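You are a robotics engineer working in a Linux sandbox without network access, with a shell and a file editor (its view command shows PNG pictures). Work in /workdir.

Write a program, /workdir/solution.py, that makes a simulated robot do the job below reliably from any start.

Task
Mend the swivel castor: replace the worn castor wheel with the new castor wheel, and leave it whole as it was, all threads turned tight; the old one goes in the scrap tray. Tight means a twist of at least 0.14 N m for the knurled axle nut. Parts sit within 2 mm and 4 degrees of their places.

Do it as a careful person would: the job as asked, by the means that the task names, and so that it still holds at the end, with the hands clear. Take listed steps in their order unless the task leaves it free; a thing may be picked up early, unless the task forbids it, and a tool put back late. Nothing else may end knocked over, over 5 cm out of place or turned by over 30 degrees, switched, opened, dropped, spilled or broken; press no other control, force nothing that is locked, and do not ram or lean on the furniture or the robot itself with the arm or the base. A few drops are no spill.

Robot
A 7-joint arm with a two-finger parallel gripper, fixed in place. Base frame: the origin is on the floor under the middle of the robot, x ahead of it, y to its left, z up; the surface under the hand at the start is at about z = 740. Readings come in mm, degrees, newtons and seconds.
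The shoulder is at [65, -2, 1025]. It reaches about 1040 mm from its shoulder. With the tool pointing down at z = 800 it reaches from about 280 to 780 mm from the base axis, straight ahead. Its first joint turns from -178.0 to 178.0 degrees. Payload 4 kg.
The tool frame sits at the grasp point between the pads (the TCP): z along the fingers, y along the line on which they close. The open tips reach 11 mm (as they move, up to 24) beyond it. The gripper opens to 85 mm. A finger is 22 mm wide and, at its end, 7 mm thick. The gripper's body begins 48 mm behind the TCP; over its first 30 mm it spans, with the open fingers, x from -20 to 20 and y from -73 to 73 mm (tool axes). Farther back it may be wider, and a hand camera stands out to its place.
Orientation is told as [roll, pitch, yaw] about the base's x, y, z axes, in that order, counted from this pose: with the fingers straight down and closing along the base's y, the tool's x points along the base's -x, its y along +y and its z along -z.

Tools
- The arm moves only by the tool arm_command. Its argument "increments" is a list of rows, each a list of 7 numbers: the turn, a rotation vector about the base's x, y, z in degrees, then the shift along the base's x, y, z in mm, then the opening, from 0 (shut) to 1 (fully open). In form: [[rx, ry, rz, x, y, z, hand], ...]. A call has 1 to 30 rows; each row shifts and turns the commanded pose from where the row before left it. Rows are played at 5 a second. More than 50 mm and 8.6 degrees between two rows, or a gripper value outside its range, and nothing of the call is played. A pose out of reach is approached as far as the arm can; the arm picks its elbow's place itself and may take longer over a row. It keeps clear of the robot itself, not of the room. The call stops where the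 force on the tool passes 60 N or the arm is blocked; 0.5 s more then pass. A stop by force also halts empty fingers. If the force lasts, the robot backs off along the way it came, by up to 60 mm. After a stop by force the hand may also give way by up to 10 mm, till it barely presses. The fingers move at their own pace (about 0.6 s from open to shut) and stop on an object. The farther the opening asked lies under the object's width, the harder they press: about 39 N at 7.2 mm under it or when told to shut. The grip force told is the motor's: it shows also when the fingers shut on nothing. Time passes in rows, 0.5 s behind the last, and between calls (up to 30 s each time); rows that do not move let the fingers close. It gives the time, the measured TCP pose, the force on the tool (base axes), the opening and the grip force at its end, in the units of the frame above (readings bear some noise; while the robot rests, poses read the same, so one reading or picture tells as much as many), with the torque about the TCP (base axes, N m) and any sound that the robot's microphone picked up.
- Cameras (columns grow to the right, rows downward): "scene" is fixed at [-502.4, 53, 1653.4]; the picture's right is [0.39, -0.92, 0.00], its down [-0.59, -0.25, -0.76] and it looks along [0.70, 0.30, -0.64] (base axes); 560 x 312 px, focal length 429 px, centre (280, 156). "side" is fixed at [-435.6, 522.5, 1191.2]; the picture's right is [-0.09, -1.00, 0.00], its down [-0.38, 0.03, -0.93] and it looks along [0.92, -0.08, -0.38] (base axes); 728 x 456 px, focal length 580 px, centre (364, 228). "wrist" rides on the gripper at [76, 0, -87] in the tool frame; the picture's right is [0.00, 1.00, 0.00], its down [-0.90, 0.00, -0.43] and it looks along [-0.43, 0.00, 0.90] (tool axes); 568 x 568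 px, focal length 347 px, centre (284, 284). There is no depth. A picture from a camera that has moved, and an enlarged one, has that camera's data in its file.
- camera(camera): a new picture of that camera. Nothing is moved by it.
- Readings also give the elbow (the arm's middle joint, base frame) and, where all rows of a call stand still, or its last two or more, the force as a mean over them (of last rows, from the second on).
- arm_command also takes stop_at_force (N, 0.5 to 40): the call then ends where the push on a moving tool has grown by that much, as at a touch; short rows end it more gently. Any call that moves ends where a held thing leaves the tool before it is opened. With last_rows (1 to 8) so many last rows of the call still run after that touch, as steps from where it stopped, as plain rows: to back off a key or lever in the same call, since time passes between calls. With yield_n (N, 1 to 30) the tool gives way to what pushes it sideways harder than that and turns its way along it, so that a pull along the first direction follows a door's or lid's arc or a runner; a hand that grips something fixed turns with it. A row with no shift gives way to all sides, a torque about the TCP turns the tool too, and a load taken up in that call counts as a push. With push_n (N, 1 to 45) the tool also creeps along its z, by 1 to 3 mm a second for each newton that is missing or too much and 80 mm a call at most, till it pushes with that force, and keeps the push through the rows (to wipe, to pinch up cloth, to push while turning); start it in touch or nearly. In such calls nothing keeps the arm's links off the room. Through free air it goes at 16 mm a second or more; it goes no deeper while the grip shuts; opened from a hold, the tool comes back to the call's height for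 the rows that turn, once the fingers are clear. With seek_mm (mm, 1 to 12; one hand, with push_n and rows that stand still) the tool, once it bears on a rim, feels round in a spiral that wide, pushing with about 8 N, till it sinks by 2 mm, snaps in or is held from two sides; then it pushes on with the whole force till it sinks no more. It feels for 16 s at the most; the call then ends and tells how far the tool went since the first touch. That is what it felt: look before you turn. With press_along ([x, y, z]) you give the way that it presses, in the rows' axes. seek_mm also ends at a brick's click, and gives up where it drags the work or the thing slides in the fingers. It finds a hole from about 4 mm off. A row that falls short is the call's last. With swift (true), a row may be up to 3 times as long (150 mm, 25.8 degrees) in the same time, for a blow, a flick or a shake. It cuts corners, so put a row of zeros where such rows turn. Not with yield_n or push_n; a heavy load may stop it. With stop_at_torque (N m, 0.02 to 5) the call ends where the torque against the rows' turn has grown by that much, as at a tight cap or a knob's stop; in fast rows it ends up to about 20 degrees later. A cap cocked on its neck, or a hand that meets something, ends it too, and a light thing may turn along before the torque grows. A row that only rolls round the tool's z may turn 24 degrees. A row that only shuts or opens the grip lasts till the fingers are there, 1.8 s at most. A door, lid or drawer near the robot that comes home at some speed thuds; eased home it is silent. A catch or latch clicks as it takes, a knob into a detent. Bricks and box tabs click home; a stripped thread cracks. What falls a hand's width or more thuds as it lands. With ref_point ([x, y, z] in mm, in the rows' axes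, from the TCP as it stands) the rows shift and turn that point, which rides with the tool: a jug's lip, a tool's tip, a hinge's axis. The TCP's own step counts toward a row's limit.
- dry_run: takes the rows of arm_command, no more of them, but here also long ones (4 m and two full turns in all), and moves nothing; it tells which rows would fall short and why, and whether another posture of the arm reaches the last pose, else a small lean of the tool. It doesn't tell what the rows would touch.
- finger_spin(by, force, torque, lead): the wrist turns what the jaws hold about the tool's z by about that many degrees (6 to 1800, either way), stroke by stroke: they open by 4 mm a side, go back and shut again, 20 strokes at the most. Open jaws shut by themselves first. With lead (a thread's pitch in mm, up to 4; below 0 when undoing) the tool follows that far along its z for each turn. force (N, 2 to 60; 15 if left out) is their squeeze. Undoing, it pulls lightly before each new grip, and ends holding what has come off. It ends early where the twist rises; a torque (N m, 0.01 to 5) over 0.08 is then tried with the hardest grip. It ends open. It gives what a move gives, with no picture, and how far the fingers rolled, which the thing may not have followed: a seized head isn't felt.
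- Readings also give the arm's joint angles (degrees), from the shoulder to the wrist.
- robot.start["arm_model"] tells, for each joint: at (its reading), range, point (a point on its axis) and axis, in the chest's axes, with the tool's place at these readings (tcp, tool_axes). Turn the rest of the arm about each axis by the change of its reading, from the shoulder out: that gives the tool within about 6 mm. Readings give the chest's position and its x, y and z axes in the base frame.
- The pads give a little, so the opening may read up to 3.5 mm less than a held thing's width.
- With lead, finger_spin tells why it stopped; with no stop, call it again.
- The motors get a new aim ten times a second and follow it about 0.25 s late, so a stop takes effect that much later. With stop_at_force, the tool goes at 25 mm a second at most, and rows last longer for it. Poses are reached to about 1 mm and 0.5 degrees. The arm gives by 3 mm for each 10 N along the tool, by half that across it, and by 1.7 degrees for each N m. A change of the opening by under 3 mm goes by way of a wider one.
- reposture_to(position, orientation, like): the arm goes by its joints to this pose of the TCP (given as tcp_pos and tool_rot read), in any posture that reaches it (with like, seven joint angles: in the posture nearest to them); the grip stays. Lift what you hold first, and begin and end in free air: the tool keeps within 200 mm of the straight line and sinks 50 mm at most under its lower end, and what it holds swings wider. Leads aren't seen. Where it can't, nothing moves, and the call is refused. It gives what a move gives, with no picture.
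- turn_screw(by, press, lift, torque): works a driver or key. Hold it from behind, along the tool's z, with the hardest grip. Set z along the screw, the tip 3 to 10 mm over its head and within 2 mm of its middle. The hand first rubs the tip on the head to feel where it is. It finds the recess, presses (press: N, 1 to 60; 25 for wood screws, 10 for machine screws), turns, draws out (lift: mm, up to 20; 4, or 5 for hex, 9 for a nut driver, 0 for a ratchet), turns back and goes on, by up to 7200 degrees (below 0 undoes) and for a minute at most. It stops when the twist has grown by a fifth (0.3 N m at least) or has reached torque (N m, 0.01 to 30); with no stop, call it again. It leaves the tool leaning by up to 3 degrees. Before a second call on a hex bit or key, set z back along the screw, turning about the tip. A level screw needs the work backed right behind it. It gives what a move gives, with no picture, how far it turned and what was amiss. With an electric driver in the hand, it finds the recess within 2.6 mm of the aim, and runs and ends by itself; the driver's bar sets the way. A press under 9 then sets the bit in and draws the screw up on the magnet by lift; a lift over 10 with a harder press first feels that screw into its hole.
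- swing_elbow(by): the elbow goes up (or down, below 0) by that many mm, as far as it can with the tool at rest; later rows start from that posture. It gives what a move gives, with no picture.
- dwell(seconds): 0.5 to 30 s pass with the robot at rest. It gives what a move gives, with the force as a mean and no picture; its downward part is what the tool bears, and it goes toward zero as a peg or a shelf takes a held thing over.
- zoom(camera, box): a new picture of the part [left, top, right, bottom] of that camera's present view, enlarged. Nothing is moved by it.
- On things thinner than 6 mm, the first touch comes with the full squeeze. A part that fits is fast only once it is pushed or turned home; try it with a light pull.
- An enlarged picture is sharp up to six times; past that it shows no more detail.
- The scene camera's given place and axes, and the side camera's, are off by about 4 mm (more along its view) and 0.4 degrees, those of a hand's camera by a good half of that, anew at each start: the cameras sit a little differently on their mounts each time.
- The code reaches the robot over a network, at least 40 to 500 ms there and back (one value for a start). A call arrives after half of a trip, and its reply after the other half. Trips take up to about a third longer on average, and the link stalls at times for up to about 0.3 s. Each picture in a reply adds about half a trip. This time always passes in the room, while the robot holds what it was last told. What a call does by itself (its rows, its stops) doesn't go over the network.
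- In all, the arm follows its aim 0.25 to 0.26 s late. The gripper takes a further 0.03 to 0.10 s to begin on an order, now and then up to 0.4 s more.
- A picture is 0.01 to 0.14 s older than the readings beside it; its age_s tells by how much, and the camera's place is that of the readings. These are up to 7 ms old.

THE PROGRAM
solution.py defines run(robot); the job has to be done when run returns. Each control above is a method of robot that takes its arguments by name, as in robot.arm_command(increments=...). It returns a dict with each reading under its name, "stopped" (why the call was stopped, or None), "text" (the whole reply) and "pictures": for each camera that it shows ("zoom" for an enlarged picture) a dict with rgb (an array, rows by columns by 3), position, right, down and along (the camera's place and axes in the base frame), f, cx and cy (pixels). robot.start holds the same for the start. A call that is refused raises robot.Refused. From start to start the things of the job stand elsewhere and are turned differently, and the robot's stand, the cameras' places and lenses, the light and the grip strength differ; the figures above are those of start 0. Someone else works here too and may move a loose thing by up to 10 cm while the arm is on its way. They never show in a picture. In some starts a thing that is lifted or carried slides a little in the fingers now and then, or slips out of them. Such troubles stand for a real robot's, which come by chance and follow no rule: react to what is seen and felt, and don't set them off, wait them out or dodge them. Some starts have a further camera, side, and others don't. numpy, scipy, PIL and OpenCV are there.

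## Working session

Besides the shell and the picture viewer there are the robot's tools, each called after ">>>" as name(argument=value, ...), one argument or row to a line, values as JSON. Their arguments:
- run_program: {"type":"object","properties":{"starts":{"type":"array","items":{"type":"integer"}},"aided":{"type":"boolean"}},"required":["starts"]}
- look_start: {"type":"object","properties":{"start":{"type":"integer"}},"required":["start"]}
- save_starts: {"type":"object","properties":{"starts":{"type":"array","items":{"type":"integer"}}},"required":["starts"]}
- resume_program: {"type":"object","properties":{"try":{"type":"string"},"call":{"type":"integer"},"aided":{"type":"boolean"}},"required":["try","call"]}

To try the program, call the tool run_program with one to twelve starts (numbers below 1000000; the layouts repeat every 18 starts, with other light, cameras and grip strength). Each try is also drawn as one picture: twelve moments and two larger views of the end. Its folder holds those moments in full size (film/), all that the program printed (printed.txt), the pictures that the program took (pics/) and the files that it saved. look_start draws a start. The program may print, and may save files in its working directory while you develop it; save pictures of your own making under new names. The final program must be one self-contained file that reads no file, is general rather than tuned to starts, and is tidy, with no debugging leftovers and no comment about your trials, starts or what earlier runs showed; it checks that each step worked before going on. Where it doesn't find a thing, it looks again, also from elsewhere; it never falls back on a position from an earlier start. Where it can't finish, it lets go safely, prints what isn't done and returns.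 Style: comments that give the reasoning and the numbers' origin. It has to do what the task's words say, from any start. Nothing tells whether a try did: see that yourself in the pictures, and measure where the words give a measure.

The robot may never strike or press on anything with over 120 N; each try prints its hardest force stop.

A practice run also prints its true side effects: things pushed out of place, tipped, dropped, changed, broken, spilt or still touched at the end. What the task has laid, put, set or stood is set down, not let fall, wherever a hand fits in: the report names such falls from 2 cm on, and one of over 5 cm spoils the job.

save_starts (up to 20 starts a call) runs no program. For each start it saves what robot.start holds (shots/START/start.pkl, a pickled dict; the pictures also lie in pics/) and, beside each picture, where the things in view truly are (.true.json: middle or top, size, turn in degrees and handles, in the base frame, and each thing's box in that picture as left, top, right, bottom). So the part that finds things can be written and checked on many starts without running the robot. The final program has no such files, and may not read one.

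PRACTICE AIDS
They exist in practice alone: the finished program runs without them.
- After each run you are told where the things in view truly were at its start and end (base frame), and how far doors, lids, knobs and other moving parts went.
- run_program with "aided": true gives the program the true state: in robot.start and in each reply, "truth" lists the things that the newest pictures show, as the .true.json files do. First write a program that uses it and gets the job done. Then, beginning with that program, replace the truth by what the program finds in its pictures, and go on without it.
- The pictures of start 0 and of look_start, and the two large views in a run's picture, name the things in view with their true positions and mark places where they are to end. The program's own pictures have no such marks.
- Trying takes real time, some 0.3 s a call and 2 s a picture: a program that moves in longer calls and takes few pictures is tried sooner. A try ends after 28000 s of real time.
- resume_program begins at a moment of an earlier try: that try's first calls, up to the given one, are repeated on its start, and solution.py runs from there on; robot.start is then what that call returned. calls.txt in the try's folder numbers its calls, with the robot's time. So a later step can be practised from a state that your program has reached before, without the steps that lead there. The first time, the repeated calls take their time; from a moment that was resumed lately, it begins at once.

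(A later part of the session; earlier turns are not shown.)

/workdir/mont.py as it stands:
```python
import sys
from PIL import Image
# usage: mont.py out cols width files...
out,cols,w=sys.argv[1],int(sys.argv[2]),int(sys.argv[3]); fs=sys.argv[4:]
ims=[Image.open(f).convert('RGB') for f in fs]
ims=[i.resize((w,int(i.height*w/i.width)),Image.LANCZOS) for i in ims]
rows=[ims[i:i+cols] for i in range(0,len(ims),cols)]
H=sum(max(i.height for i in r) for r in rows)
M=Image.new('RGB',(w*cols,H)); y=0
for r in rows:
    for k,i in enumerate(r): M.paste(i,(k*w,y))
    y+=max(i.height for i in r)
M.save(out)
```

View /tmp/a.png

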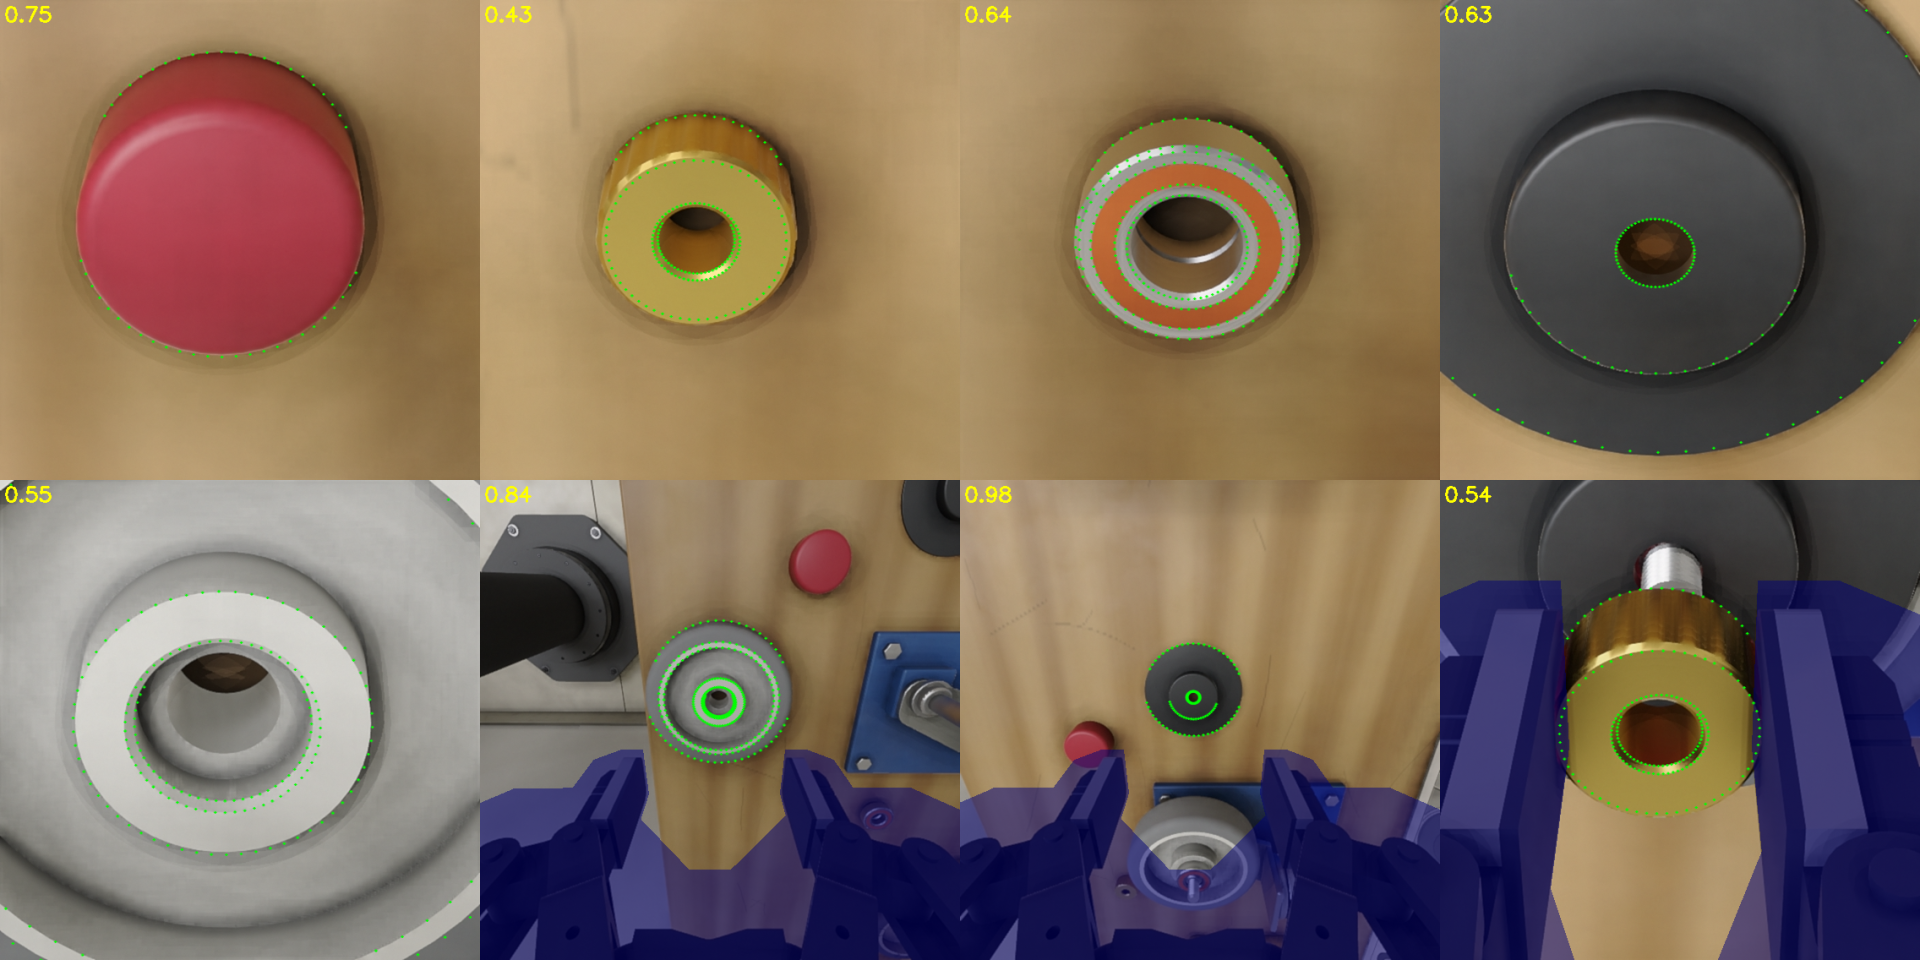

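```bash
cd /workdir && ls && cat src/10_head.py src/30_vision.py
```

```text
a1.py
cal.pkl
ds.py
e1.py
e2.py
e3.py
e4.py
e5.py
e6.py
mont.py
pics
runs
shots
solution.py
src
start0
t1.py
t2.py
t3.py
v0.py
xlib.py
import math
from dataclasses import dataclass

import cv2
import numpy as np
from scipy.optimize import least_squares
from scipy.spatial.transform import Rotation

UP = np.array([0.0, 0.0, 1.0])


def unit(v):
    return v / np.maximum(np.linalg.norm(v, axis=-1, keepdims=True), 1e-9)


def length(v):
    return float(np.linalg.norm(v))


def angle(a, b):
    """Degrees between two unit vectors."""
    return math.degrees(math.atan2(length(np.cross(a, b)), a @ b))


def tip_reach(opening):
    """How far the finger tips reach beyond the TCP. They ride on parallel links; links
    of 57.5 mm give the stated 11 mm when open and 24 mm when shut."""
    return math.sqrt(57.5 ** 2 - (opening / 2 - 5.5) ** 2) - 33.0


# ---------------------------------------------------------------------------- pictures

# The wrist camera in the tool frame, as stated: its place, and right/down/along as columns.
WRIST_PLACE = np.array([75.7, 0.0, -86.5])
WRIST_AXES = np.array([[0.0, 1.0, 0.0], [-0.9032, 0.0, -0.4292], [-0.4292, 0.0, 0.9032]]).T
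EDGE_BINS = 8


class View:
    """A picture and the camera that took it."""

    def __init__(self, picture):
        self.rgb = np.asarray(picture["rgb"], np.uint8)
        self.f = float(picture["f"])
        self.centre = np.array([picture["cx"], picture["cy"]], float)
        self.place = np.array(picture["position"], float)
        self.axes = np.array([picture["right"], picture["down"], picture["along"]], float).T
        self.clear = np.ones(self.rgb.shape[:2], np.uint8)      # 0 where the hand is in the way
        self._slopes = self._gaps = None

    def project(self, points):
        local = (points - self.place) @ self.axes
        return self.centre + self.f * local[..., :2] / np.maximum(local[..., 2:], 1.0)

    def scale(self, point):
        """Pixels per mm at that point."""
        return self.f / max((point - self.place) @ self.axes[:, 2], 1.0)

    def pixels(self, uv):
        """Rows and columns of picture points, and which of them can be seen."""
        height, width = self.clear.shape
        u, v = np.rint(uv[..., 0]).astype(int), np.rint(uv[..., 1]).astype(int)
        col, row = np.clip(u, 2, width - 3), np.clip(v, 2, height - 3)
        return row, col, (u == col) & (v == row) & (self.clear[row, col] > 0)

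    def slopes(self):
        """Gradients of log colour (an edge in shade counts like one in light), and the least
        slope that stands out from the grain."""
        if self._slopes is None:
            tone = cv2.GaussianBlur(np.log(self.rgb.astype(np.float32) + 25), (0, 0), 1.2)
            gx, gy = cv2.Sobel(tone, -1, 1, 0) / 8, cv2.Sobel(tone, -1, 0, 1) / 8
            grain = np.percentile(np.sqrt((gx ** 2 + gy ** 2).sum(-1)), 35)
            self._slopes = gx, gy, max(0.010, 3 * float(grain))
        return self._slopes

    def gaps(self):
        """For each direction, every pixel's distance to the next edge of about that direction."""
        if self._gaps is None:
            gx, gy, least = self.slopes()
            edges = cv2.Canny((gx * 1e4).astype(np.int16), (gy * 1e4).astype(np.int16),
                              least * 6e3, least * 1e4, L2gradient=True) > 0
            across = np.arctan2(2 * (gx * gy).sum(-1), (gx ** 2 - gy ** 2).sum(-1)) / 2
            self._gaps = np.empty((EDGE_BINS,) + edges.shape, np.float32)
            for k in range(EDGE_BINS):
                alike = np.abs(np.sin(across - k * math.pi / EDGE_BINS)) < 0.4
                others = ~(edges & alike & (self.clear > 0))
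                self._gaps[k] = cv2.distanceTransform(others.astype(np.uint8), cv2.DIST_L2, 3)
        return self._gaps

    def snap(self, uv, normal, reach):
        """Moves points along their normals to a strong, near edge; tells which found one."""
        gx, gy, least = self.slopes()
        steps = np.arange(-reach - 0.5, reach + 0.75, 0.5)
        grid = (uv[:, None] + steps[:, None] * normal[:, None]).astype(np.float32)
        gx, gy = (cv2.remap(g, grid, None, cv2.INTER_LINEAR) for g in (gx, gy))
        nx, ny = normal[:, None, :1], normal[:, None, 1:]
        slope = np.linalg.norm(gx * nx + gy * ny, axis=-1)
        askew = np.linalg.norm(gx * ny - gy * nx, axis=-1)[:, 1:-1]
        mid = slope[:, 1:-1]
        peak = (mid >= slope[:, :-2]) & (mid > slope[:, 2:]) & (mid > least) & (askew < 0.5 * mid)
        merit = peak * np.sqrt(mid) * np.exp(-0.5 * (steps[1:-1] / (0.6 * reach)) ** 2)
        each, best = np.arange(len(uv)), merit.argmax(1)
        a, b, c = (slope[each, best + k] for k in range(3))
        shift = steps[best + 1] + 0.25 * (a - c) / np.minimum(a - 2 * b + c, -1e-9)
        found = (merit[each, best] > 0) & self.pixels(uv)[2]
        return uv + np.where(found, shift, 0)[:, None] * normal, found


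class WristView(View):
    """A wrist picture. Its camera is placed from the tool's pose and the mount's measured
    error, because the place given with the picture is a few mm off."""

    def __init__(self, picture, tcp, tool, opening, mount):
        super().__init__(picture)
        self.tcp, self.tool = tcp, tool
        self.remount(mount)
        # Blocks round a finger's pad, its links and the palm: (x, inner y, outer y, z) at each end.
        half, tip = opening / 2 - 0.3, tip_reach(opening)
        blocks = [[(11.5, half, half + 9, tip + 0.5), (12, half, half + 17, tip - 8),
                   (12, half, half + 18, tip - 38)],
                  [(15, half + 3, half + 34, tip - 29), (20, half - 2, half + 40, tip - 48),
                   (20, 0, 75, -48)],
                  [(21, 0, 75, -44), (38, 0, 75, -75)]]
        for side in (-1, 1):
            for block in blocks:
                corners = np.array([(sx * x, side * y, z) for x, inner, outer, z in block
                                    for sx in (-1, 1) for y in (inner, outer)])
                uv = self.project(tcp + corners @ tool.T).astype(np.int32)
                cv2.fillConvexPoly(self.clear, cv2.convexHull(uv), 0)

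    def remount(self, mount):
        """mount: the camera's shift (mm) and turn (degrees) from its stated place, in tool axes."""
        self.place = self.tcp + self.tool @ (WRIST_PLACE + mount[:3])
        self.axes = self.tool @ Rotation.from_rotvec(mount[3:], degrees=True).as_matrix() @ WRIST_AXES


# ---------------------------------------------------------------------------- poses from edges

@dataclass
class Pose:
    top: np.ndarray         # the middle of the part's upper face
    axis: np.ndarray        # the normal of that face
    support: float = 0.0    # the share of the part's visible edges that the picture bears out

    @property
    def tilt(self):
        return angle(self.axis, UP)


def edge_points(edges, step):
    """Rows of (radius, depth, rounding, bearing), every `step` degrees along the edges."""
    return np.array([(radius, depth, rounding, math.radians(bearing))
                     for radius, depth, rounding, (first, last) in edges
                     for bearing in np.arange(step / 2 - 180, 180, step)
                     if first <= abs(bearing) <= last])


def outline(view, points, top, axis):
    """Where edge points show in the picture, and their normals there, for one pose or many."""
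    radius, depth, rounding, bearing = (column[:, None] for column in points.T)
    top, axis = top[..., None, :], axis[..., None, :]
    aside = unit(np.cross(axis, view.place - top))
    near = np.cross(aside, axis)
    along = np.cos(bearing) * aside - np.sin(bearing) * near
    spot = top + (radius - rounding) * (np.cos(bearing) * near + np.sin(bearing) * aside) - depth * axis
    # A rounded edge shows where the line of sight grazes it.
    spot = spot + rounding * unit(np.cross(along, view.place - spot))
    uv = view.project(spot)
    run = unit(view.project(spot + 0.1 * along) - uv)
    return uv, np.stack([-run[..., 1], run[..., 0]], -1)


def misfit(view, points, tops, axes, slack):
    """For each pose: 0 if all its edges lie on the picture's, 1 if none is within `slack` pixels."""
    uv, normal = outline(view, points, tops, axes)
    row, col, seen = view.pixels(uv)
    direction = np.rint(np.arctan2(normal[..., 1], normal[..., 0]) * EDGE_BINS / math.pi)
    gap = view.gaps()[direction.astype(int) % EDGE_BINS, row, col]
    return np.where(seen, np.minimum(gap / slack, 1), 0.5).mean(-1)


def polish(view, edges, pose, level):
    """Least squares on sub-pixel edges. A level part keeps its height and its axis."""
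    points = edge_points(edges, 4)
    sideways = np.linalg.svd(pose.axis[None])[2][1:]

    def posed(x):
        if level:
            return pose.top + np.r_[x, 0], pose.axis
        return pose.top + x[:3], unit(pose.axis + np.radians(x[3:]) @ sideways)

    def errors(x):
        return ((outline(view, points, *posed(x))[0] - target) * normal).sum(1)[found]

    x, scale = np.zeros(2 if level else 5), view.scale(pose.top)
    for reach in (0.6, 0.4, 0.3):
        uv, normal = outline(view, points, *posed(x))
        target, found = view.snap(uv, normal, max(2.0, reach * scale))
        if found.sum() < 20:
            return Pose(pose.top, pose.axis)
        x = least_squares(errors, x, loss="cauchy", f_scale=0.7).x
    hits = np.sum(np.abs(errors(x)) < max(0.9, 0.15 * scale))
    return Pose(*posed(x), hits / max(view.pixels(uv)[2].sum(), 0.5 * len(points)))


def fit(view, edges, guess, shift, rise=0.0, lean=0.0):
    """The pose that best explains the picture's edges: up to `shift` mm beside the guess, `rise`
    mm along the line of sight and `lean` degrees off its axis. Random poses are scored and
    the best ones bred in ever finer steps, since concentric edges give many false optima."""
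    rng = np.random.default_rng(0)
    points, scale, level = edge_points(edges, 15), view.scale(guess.top), not (rise or lean)
    sight = unit(view.place - guess.top)

    def vary(tops, axes, copies, shift, rise, lean):
        count = (len(tops), copies)
        move = rng.uniform(-1, 1, count + (3,)) * [shift, shift, 0]
        move += rng.uniform(-rise, rise, count + (1,)) * sight
        tip = rng.uniform(-1, 1, count + (3,)) * math.tan(math.radians(lean))
        move[:, 0] = tip[:, 0] = 0                  # the parent stays in the race
        return tops[:, None] + move, unit(axes[:, None] + np.cross(tip, axes[:, None]))

    size = points[:, 0].max()
    slack = max(1.2, shift / 10) if level else max(2.0, size / 10)
    tops, axes = (a[0] for a in vary(guess.top[None], guess.axis[None],
                                     1500 if level else 4000, shift, rise, lean))
    cost = misfit(view, points, tops, axes, slack * scale)
    for keep in (12, 6, 3) if level else (40, 28, 18, 12, 8, 6, 5):
        best = np.argsort(cost)[:keep]
        # Steps in depth and lean that move the outline about as far as the sideways steps do.
        step = 0.6 * slack
        tops, axes = vary(tops[best], axes[best], 40, step, min(rise, step * view.f / scale / size),
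                          min(lean, math.degrees(1.5 * step / size)))
        cost = misfit(view, points, tops, axes, max(slack * scale, 2.0))
        each, best = np.arange(keep), cost.argmin(1)
        tops, axes, cost = tops[each, best], axes[each, best], cost[each, best]
        slack *= 0.55 if level else 0.72
    poses = [polish(view, edges, Pose(tops[k], axes[k]), level) for k in np.argsort(cost)[:3]]
    return max(poses, key=lambda pose: pose.support)
```

```bash
cd /workdir && cat a1.py && cat ds.py t3.py
```

```text
import numpy as np, math, json, pickle
from PIL import Image
from scipy.spatial.transform import Rotation as Rot
np.set_printoptions(precision=2, suppress=True)
def tip(w): return 11+math.sqrt(57.5**2-(w/2-5.5)**2)-44
SKIP=("joints allow a turn about the tool's z of",'clock','tcp_pos','tool_rot','contact_force','torque','gripper_width','finger_force','joint angles','elbow','chest position','chest axes','mean force')
class X:
    def __init__(s,robot):
        s.r=robot; s.last=robot.start; s.hand=1; s.T={}; s.note(robot.start); s.sync(); s.n=0; s.meta={}
    def sync(s): s.cp=s.p; s.cR=s.R; s.var=25.
    def note(s,r):
        for t in r.get('truth') or []: s.T[t['name']]=t
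    def log(s,tag,r):
        s.note(r); s.last=r
        extra=[l[:110] for l in r['text'].split('\n') if l.split(':')[0] not in SKIP]
        print(tag,r['clock'],r['tcp_pos'],r['tool_rot'],'F',r.get('mean force',r['contact_force']),'Tz',r['torque'][2],'w',r['gripper_width'],r['finger_force'],'j7',r['joint angles'][6],extra or '')
        return r
    @property
    def p(s): return np.array(s.last['tcp_pos'],float)
    @property
    def R(s): return Rot.from_euler('xyz',s.last['tool_rot'],degrees=True)
    def go(s,p,yaw=None,w=None,step=40,tag='go',hold=0,**k):
        if w is not None: s.hand=w/85
        d=np.array(p,float)-s.cp
        R=s.cR if yaw is None else Rot.from_euler('z',yaw,degrees=True)
        rv=(R*s.cR.inv()).as_rotvec(degrees=True)
        n=max(1,math.ceil(np.linalg.norm(d)/step),math.ceil(np.linalg.norm(rv)/8))
        rows=[[*map(float,rv/n),*map(float,d/n),s.hand]]*n+[[0]*6+[s.hand]]*hold
        r=s.log(tag,s.r.arm_command(increments=rows,**k))
        s.cp=np.array(p,float); s.cR=R
        if r['stopped'] or 'push_n' in k: s.sync()
        else:
            if 'out of reach' in r['text']: raise Quit('reach')
            v=0.12 if 'stop_at_force' in k else 1.5; g=s.var/(s.var+v); s.var=s.var*(1-g)+0.02
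            s.cp+=g*(s.p-s.cp); s.cR=Rot.from_rotvec(g*(s.R*s.cR.inv()).as_rotvec())*s.cR
        return r
    def roll(s,by):
        n=max(1,math.ceil(abs(by)/20))
        ax=s.cR.apply([0,0,1])
        n=max(1,math.ceil(abs(by)/8))
        while n>0:
            m=min(n,30); a=by*m/n
            s.log('roll',s.r.arm_command(increments=[[0,0,a/m,0,0,0,s.hand]]*m)); s.cR=Rot.from_euler('z',a,degrees=True)*s.cR
            by-=a; n-=m
    def back(s,Y,j):
        d=(Y-s.last['tool_rot'][2]+180)%360-180
        d+=360*round((j-s.last['joint angles'][6]-d)/360)
        s.roll(d)
    def fine(s,p,yaw,tol=0.3,n=4):
        for i in range(n):
            s.go(p,yaw,step=5,tag='fine',stop_at_force=6)
            if np.linalg.norm((s.p-p)[:2])<tol or s.last['stopped']: break
    def grip(s,w,n=3,**k):
        s.hand=w/85
        r=s.log('grip',s.r.arm_command(increments=[[0]*6+[s.hand]]*n,**k))
        if k: s.sync()
        return r
    def save(s,name,c,r):
        s.n+=1; name=f'k{s.n:02d}_{name}'
        Image.fromarray(c['rgb']).save(name+'.png')
        s.meta[name]=dict({k:(v.tolist() if hasattr(v,'tolist') else v) for k,v in c.items() if k!='rgb'},tcp=s.last['tcp_pos'],rot=s.last['tool_rot'],w=s.last['gripper_width'],truth=r.get('truth'))
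        json.dump(s.meta,open('meta.json','w'))
    def pic(s,cam,name):
        r=s.r.camera(camera=cam); s.note(r); s.save(name,r['pictures'][cam],r)
    def zoom(s,P,rad,name):
        R=s.R.as_matrix()@np.diag([-1,1,-1.])
        c=dict(position=s.p+R@[76,0,-87],right=R@[0,1,0],down=R@[-.903,0,-.429],along=R@[-.429,0,.903],f=347,cx=284,cy=284); H=W=568
        d=np.array(P)-c['position']; z=d@c['along']
        u=c['cx']+c['f']*(d@c['right'])/z; v=c['cy']+c['f']*(d@c['down'])/z; h=c['f']*rad/z
        r=s.r.zoom(camera='wrist',box=[int(max(0,u-h)),int(max(0,v-h)),int(min(W,u+h)),int(min(H,v+h))]); s.note(r)
        s.save(name,r['pictures']['zoom'],r)
    def tr(s,n):
        t=s.T[n]; print('    ',n,t['centre'],t['yaw'],t['tilt'],t['foot_top_z']); return np.array(t['centre'],float)
# name, height, grip width, open, tcp above foot, seat
P=dict(cap=('hub cap',18,34,50,25.5,808),nut=('knurled axle nut',12,22.5,40,26,808),guard=('thread guard',10,35,50,27.5,798),
       bearing=('wheel bearing',13,26,42,30,792),old=('worn castor wheel',28,34.5,44,41,769),new=('new castor wheel',28,34.5,44,41,769))
class Quit(Exception): pass
def run(robot):
    x=X(robot)
    import time; print('wall',time.time())
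    try: job(x,robot); print('wall',time.time())
    except Quit as e:
        print('QUIT',e); x.grip(x.hand*85,5); x.pic('wrist','quit'); x.pic('scene','quit')
        for p in P.values():
            if p[0] in x.T: x.tr(p[0])
def job(x,robot):
    c=np.array(x.T['hub cap']['centre'][:2],float); a=math.radians(x.T['hub cap']['yaw'])
    U=np.array([math.cos(a),math.sin(a)]); V=np.array([-U[1],U[0]])
    az=math.degrees(math.atan2(c[1],c[0]-60)); j7=x.last['joint angles'][6]
    Y=az-90 if j7>0 else az+90
    x.roll(Y); x.go([*c,960],Y); x.pic('wrist','over')
    sg=-1 if j7>0 else 1
    x.go([*c,880],Y); x.zoom([*c,826],28,'cal')
    x.roll(90*sg); x.zoom([*c,826],28,'cal'); x.roll(90*sg); x.zoom([*c,826],28,'cal'); x.go([*c,950]); x.zoom([*c,826],28,'cal'); x.pic('wrist','over'); x.roll(-180*sg); x.zoom([*c,826],28,'cal')
    busy=[(np.array(x.T['new castor wheel']['centre'][:2]),51),(np.array(x.T['castor scrap']['top'][:2]),100),(c,65),(c+V*70,70)]
    def spot(r):
        best=None
        for u in range(-220,221,10):
            for v in range(-140,101,10):
                q=c+U*u+V*v
                if all(np.linalg.norm(q-b)>rb+max(r,30)+18 for b,rb in busy) and 330<np.linalg.norm(q-[60,0])<690:
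                    d=math.hypot(u,v)
                    if best is None or d<best[0]: best=(d,q)
        busy.append((best[1],r)); return best[1]
    def check(k):
        if abs(x.last['gripper_width']-P[k][2])>3: raise Quit('lost '+k)
    def hover(k,xy,foot):
        n,h,gw,ow,g,seat=P[k]
        x.go([*xy,max(x.cp[2],foot+h+55)],Y,w=60)
        x.pic('wrist','far_'+k)
        if n in x.T: xy=x.tr(n)[:2]
        x.go([*xy,max(foot+h+50,850 if foot>750 else 0)],Y)
        x.zoom([*xy,foot+h],28,'near_'+k)
        xy=x.tr(n)[:2]
        x.go([*xy,foot+h+30],Y,w=ow)
        x.fine([*xy,foot+g],Y)
        return xy
    def inhand(k):
        n,h,gw,ow,g,seat=P[k]
        x.zoom(x.p+[0,0,h-g],26,'hand_'+k); print('   off',x.tr(n)-x.p)
    def pick(k,xy,foot):
        n,h,gw,ow,g,seat=P[k]
        xy=hover(k,xy,foot)
        x.grip(0); check(k); inhand(k)
        if foot>750: x.go([*xy,826+g],Y,step=5,stop_at_force=25,tag='lift')
        else: x.go([*xy,830+g],Y,step=20,tag='lift')
        check(k)
    def park(k,q,z=740):
        n,h,gw,ow,g,seat=P[k]
        x.go([*q,x.cp[2]],Y,step=25); check(k)
        x.go([*q,z+g+10],Y,step=25); check(k); inhand(k)
        x.go([*q,z+g-6],Y,step=2,stop_at_force=4,tag='down')
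        x.grip(ow); x.go([*q,865],Y)
    def over(k):
        n,h,gw,ow,g,seat=P[k]
        x.go([*c,830+g],Y,step=25); check(k); inhand(k)
        x.fine([*c,824+g],Y)
    S={}
    for k,r in (('cap',17),('nut',12),('guard',36),('bearing',13)): S[k]=spot(r)
    pick('cap',c,808); park('cap',S['cap'])
    hover('nut',c,808)
    for i in range(4):
        r=x.log('spin',robot.finger_spin(by=-1800,force=30,lead=-1.25,torque=0.5)); x.sync()
        if r['stopped']: break
    x.hand=0; inhand('nut'); x.go([*c,860],step=5,stop_at_force=10); check('nut'); x.back(Y,-90*sg); x.go([*c,860],Y); park('nut',S['nut'])
    for k in ('guard','bearing'): pick(k,c,P[k][5]); park(k,S[k])
    x.pic('scene','scene')
    t=np.array(x.T['castor scrap']['top'][:2]); d=t-[60,0]; L=np.linalg.norm(d); t=t-d/L*np.clip(L-700,0,14)
    pick('old',c,769); park('old',t,744)
    S['new']=x.tr(P['new'][0])[:2]
    for k in ('new','bearing','guard'):
        n,h,gw,ow,g,seat=P[k]
        pick(k,S[k],740); over(k)
        x.go([*c,seat+g-4],Y,step=3,stop_at_force=5,tag='ins')
        x.go([*c,seat+g-6],Y,step=2,stop_at_force=12,tag='ins')
        z=x.p[2]
        x.grip(ow); x.go([*c,865],Y); x.zoom([*c,seat+h],28,'done_'+k); x.tr(n)
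        if z>seat+g+3: raise Quit('high '+k)
    pick('nut',S['nut'],740); over('nut')
    x.go([*c,830],Y,step=1,stop_at_force=3,tag='ins'); inhand('nut')
    for i in range(4):
        r=x.log('spin',robot.finger_spin(by=360 if i==0 else 1800,force=30,lead=1.25,torque=0.25)); x.sync(); inhand('nut')
        if r['stopped']: break
    x.grip(0)
    for i in range(8):
        x.log('tw',robot.arm_command(increments=[[0,0,-.4,0,0,0,0]]+[[0]*7]*2))
        if abs(x.last['torque'][2])>.2: break
    x.grip(40); x.go([*c,865]); x.back(Y,-90*sg); x.go([*c,865],Y); x.zoom([*c,820],28,'done_nut'); x.tr(P['nut'][0])
    pick('cap',S['cap'],740); over('cap')
    x.go([*c,828],Y,step=2,stop_at_force=4,tag='ins')
    x.go([*c,826],Y,step=2,stop_at_force=15,tag='ins')
    x.grip(50); x.go([*c,880],Y); x.zoom([*c,826],28,'done_cap'); x.tr(P['cap'][0]); x.go([*c,950],Y)
import json,glob,os,numpy as np,pickle
from scipy.spatial.transform import Rotation
from PIL import Image
def load(run):
    m=json.load(open(run+'/meta.json')); out={}
    for k,v in m.items():
        if not os.path.exists(f'{run}/{k}.png'): continue
        v=dict(v); v['rgb']=np.array(Image.open(f'{run}/{k}.png').convert('RGB'))
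        for a in ('position','right','down','along'): v[a]=np.array(v[a])
        if np.linalg.norm(v['position']-v['tcp'])<130:
            R=Rotation.from_euler('xyz',v['rot'],degrees=True).as_matrix()@np.diag([-1,1,-1.]); v['R']=R
            v['position']=v['tcp']+R@[75.8,0,-86.5]; v['right']=R@[0,1,0]; v['down']=R@[-.9032,0,-.4292]; v['along']=R@[-.4292,0,.9032]
        v['T']={t['name']:t for t in v['truth'] or []}
        out[k]=v
    return out
NAMES=dict(cap='hub cap',nut='knurled axle nut',guard='thread guard',bearing='wheel bearing',old='worn castor wheel',new='new castor wheel')
def proj(c,P):
    d=np.asarray(P,float)-c['position']; z=d@c['along']
    return np.stack([c['cx']+c['f']*(d@c['right'])/z,c['cy']+c['f']*(d@c['down'])/z],-1)
def shot(s):
    d=pickle.load(open(f'shots/{s}/start.pkl','rb')); T={}
    for f in glob.glob(f'shots/{s}/pics/*.true.json'):
        for t in json.load(open(f))['things']: T.setdefault(t['name'],t)
    return d,T
from ds import *
exec(open('src/10_head.py').read()+open('src/30_vision.py').read())
import time,sys
np.set_printoptions(precision=2,suppress=True,linewidth=200)
A,N,F=(0,180),(0,65),(100,180)
G=dict(cap=[(17,2.5,2.5,F),(17,17.4,0,N)],
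 nut=[(10.5,0,0,A),(5.1,0,0,A),(4.5,.6,0,(60,180)),(11.3,11.2,0,N)],
 bearing=[(12.5,0,0,(0,110)),(13,.5,0,A),(11.2,0,0,A),(8.4,0,0,A),(7,0,0,A),(13,7.7,0,N)],
 guard=[(4.6,0,0,A),(17.5,1,1,F),(36,9.8,0,N),(36,8.5,0,F)],
 wheel=[(17.3,0,0,A),(11.3,0,0,A),(10.3,1,0,(60,180)),(37,0,0,A),(40.5,0,0,A),(50.5,6,6,F),(50.5,22,6,N)])
H=dict(cap=17.4,nut=12,bearing=13,guard=10,wheel=28); SEAT=dict(cap=825.7,nut=820,bearing=805,guard=808,wheel=797)
def WV(v,m): return WristView(v,np.array(v['tcp']),v['R'],v['w'],m)
def draw(w,edges,p):
    im=w.rgb.copy(); im[w.clear==0]=im[w.clear==0]//2+np.array([0,0,60],np.uint8)
    for u in outline(w,edge_points(edges,6),p.top,p.axis)[0]: cv2.circle(im,tuple(np.rint(u*16).astype(int)),16,(0,255,0),-1,cv2.LINE_AA,4)
    cv2.putText(im,'%.2f'%p.support,(5,25),0,.8,(255,255,0),2)
    return im
def sheet(ims,cols,w=480,out='/tmp/a.png'):
    ims=[cv2.resize(i,(w,w*i.shape[0]//i.shape[1]),interpolation=cv2.INTER_AREA) for i in ims]
    while len(ims)%cols: ims.append(ims[0]*0)
    Image.fromarray(np.vstack([np.hstack(ims[i:i+cols]) for i in range(0,len(ims),cols)])).save(out)
cal=pickle.load(open('cal.pkl','rb'))
def mnt(run): x=cal[run]; return np.r_[WRIST_AXES@x[:3],WRIST_AXES@x[3:6]]
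if __name__=='__main__':
    run='runs/011_start7'; D=load(run); ims=[]
    for k in ['k55_near_cap','k45_near_nut','k35_near_bearing','k40_near_guard','k30_near_new','k29_far_new','k39_far_guard','k47_hand_nut']:
        v=D[k]; n=k.split('_')[2]; g='wheel' if n in('old','new') else n
        w=WV(v,mnt(run)); t=v['T'][NAMES[n]]; top=np.r_[t['centre'][:2],t['centre'][2]+H[g]/2 if 'hand' in k else 740+H[g]]
        t0=time.time(); p=fit(w,G[g],Pose(top,UP),5) if 'hand' not in k else fit(w,G[g],Pose(top,UP),5,5,10); print(k,p.top-top,p.support,time.time()-t0); ims.append(draw(w,G[g],p))
    sheet(ims,4)
```

```bash
cd /workdir && ls runs/011_start7/*.png | xargs -n1 basename | tr '\n' ' ' && python mont.py /tmp/a.png 3 568 runs/011_start7/k55_near_cap.png runs/011_start7/k45_near_nut.png runs/011_start7/k35_near_bearing.png runs/011_start7/k39_far_guard.png runs/011_start7/k29_far_new.png runs/011_start7/k47_hand_nut.png; cat t2.py
```

```text
film.png k01_over.png k02_cal.png k03_cal.png k04_cal.png k05_cal.png k06_over.png k07_cal.png k08_far_cap.png k09_near_cap.png k10_hand_cap.png k11_hand_cap.png k12_far_nut.png k13_near_nut.png k14_hand_nut.png k15_hand_nut.png k16_far_guard.png k17_near_guard.png k18_hand_guard.png k19_hand_guard.png k20_far_bearing.png k21_near_bearing.png k22_hand_bearing.png k23_hand_bearing.png k24_scene.png k25_far_old.png k26_near_old.png k27_hand_old.png k28_hand_old.png k29_far_new.png k30_near_new.png k31_hand_new.png k32_hand_new.png k33_done_new.png k34_far_bearing.png k35_near_bearing.png k36_hand_bearing.png k37_hand_bearing.png k38_done_bearing.png k39_far_guard.png k40_near_guard.png k41_hand_guard.png k42_hand_guard.png k43_done_guard.png k44_far_nut.png k45_near_nut.png k46_hand_nut.png k47_hand_nut.png k48_hand_nut.png k49_hand_nut.png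 k50_hand_nut.png k51_hand_nut.png k52_hand_nut.png k53_done_nut.png k54_far_cap.png k55_near_cap.png k56_hand_cap.png k57_hand_cap.png k58_done_cap.png from ds import *; from v0 import *
np.set_printoptions(precision=2,suppress=True,linewidth=200)
out={}
for run in sorted(glob.glob('runs/01[01]_*')):
    D=load(run); a=np.array(D['k01_over']['T']['hub cap']['centre'],float)
    V=[]
    for k,v in D.items():
        if 'cal' in k or k=='k09_near_cap':
            w=View(v); x=np.log(v['rgb'].astype(np.float32)+8); red=cv2.GaussianBlur((v['rgb'][...,0]*1.-v['rgb'][...,1]).astype(np.float32)/100,(0,0),1.5)
            w.gx=np.repeat(cv2.Sobel(red,-1,1,0)[...,None]/8,3,2); w.gy=np.repeat(cv2.Sobel(red,-1,0,1)[...,None]/8,3,2); V.append(w)
    x=np.r_[np.zeros(6),a[:2],17,2.5,17,0]
    def E(x): return model([(x[8]-x[9],17.4-x[9],x[9],100,180),(x[10],x[11],0,0,65)])[0]
    for reach in (50,25,10,6,6):
        obs=[]
        for w in V:
            w.remount(x[:6]); uv,n=pts(w,np.r_[x[6:8],808.3],UP,E(x)); obs.append((*snap(w,uv,n,reach,True),n))
        def res(x):
            R=[]
            for w,(q,ok,n) in zip(V,obs):
                w.remount(x[:6]); uv,_=pts(w,np.r_[x[6:8],808.3],UP,E(x)); R.append(((uv-q)*n).sum(1)[ok])
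            return np.concatenate(R+[x[:3]/2*3,x[3:6]/.25*3])
        x=least_squares(res,x,loss='soft_l1',f_scale=2).x
    r=res(x); print(run[-11:],x[:6],x[6:8]-a[:2],x[8:],'rms %.2f'%np.sqrt(np.median(r**2))); out[run]=x
    S=''
    ims=[]
    for w,(q,ok,n) in zip(V,obs):
        w.remount(x[:6])
        f=lambda d:((pts(w,np.r_[x[6:8],808.3]+d,UP,E(x))[0]-q)*n).sum(1)[ok]
        o=least_squares(lambda d:f(np.r_[d,0]),np.zeros(2),loss='soft_l1'); S+='%s %.2f '%(o.x,np.std(o.fun))
    print('    ',S)
    if run.endswith('11_start0'):
      for k,v in D.items():
        if 'cal' in k:
            R=Rotation.from_euler('xyz',v['rot'],degrees=True).as_matrix()@np.diag([-1,1,-1.]); print(k,v['tcp'],v['rot'],(v['position']-v['tcp'])@R,v['age_s'],v['f'])
pickle.dump(out,open('cal.pkl','wb'))
```

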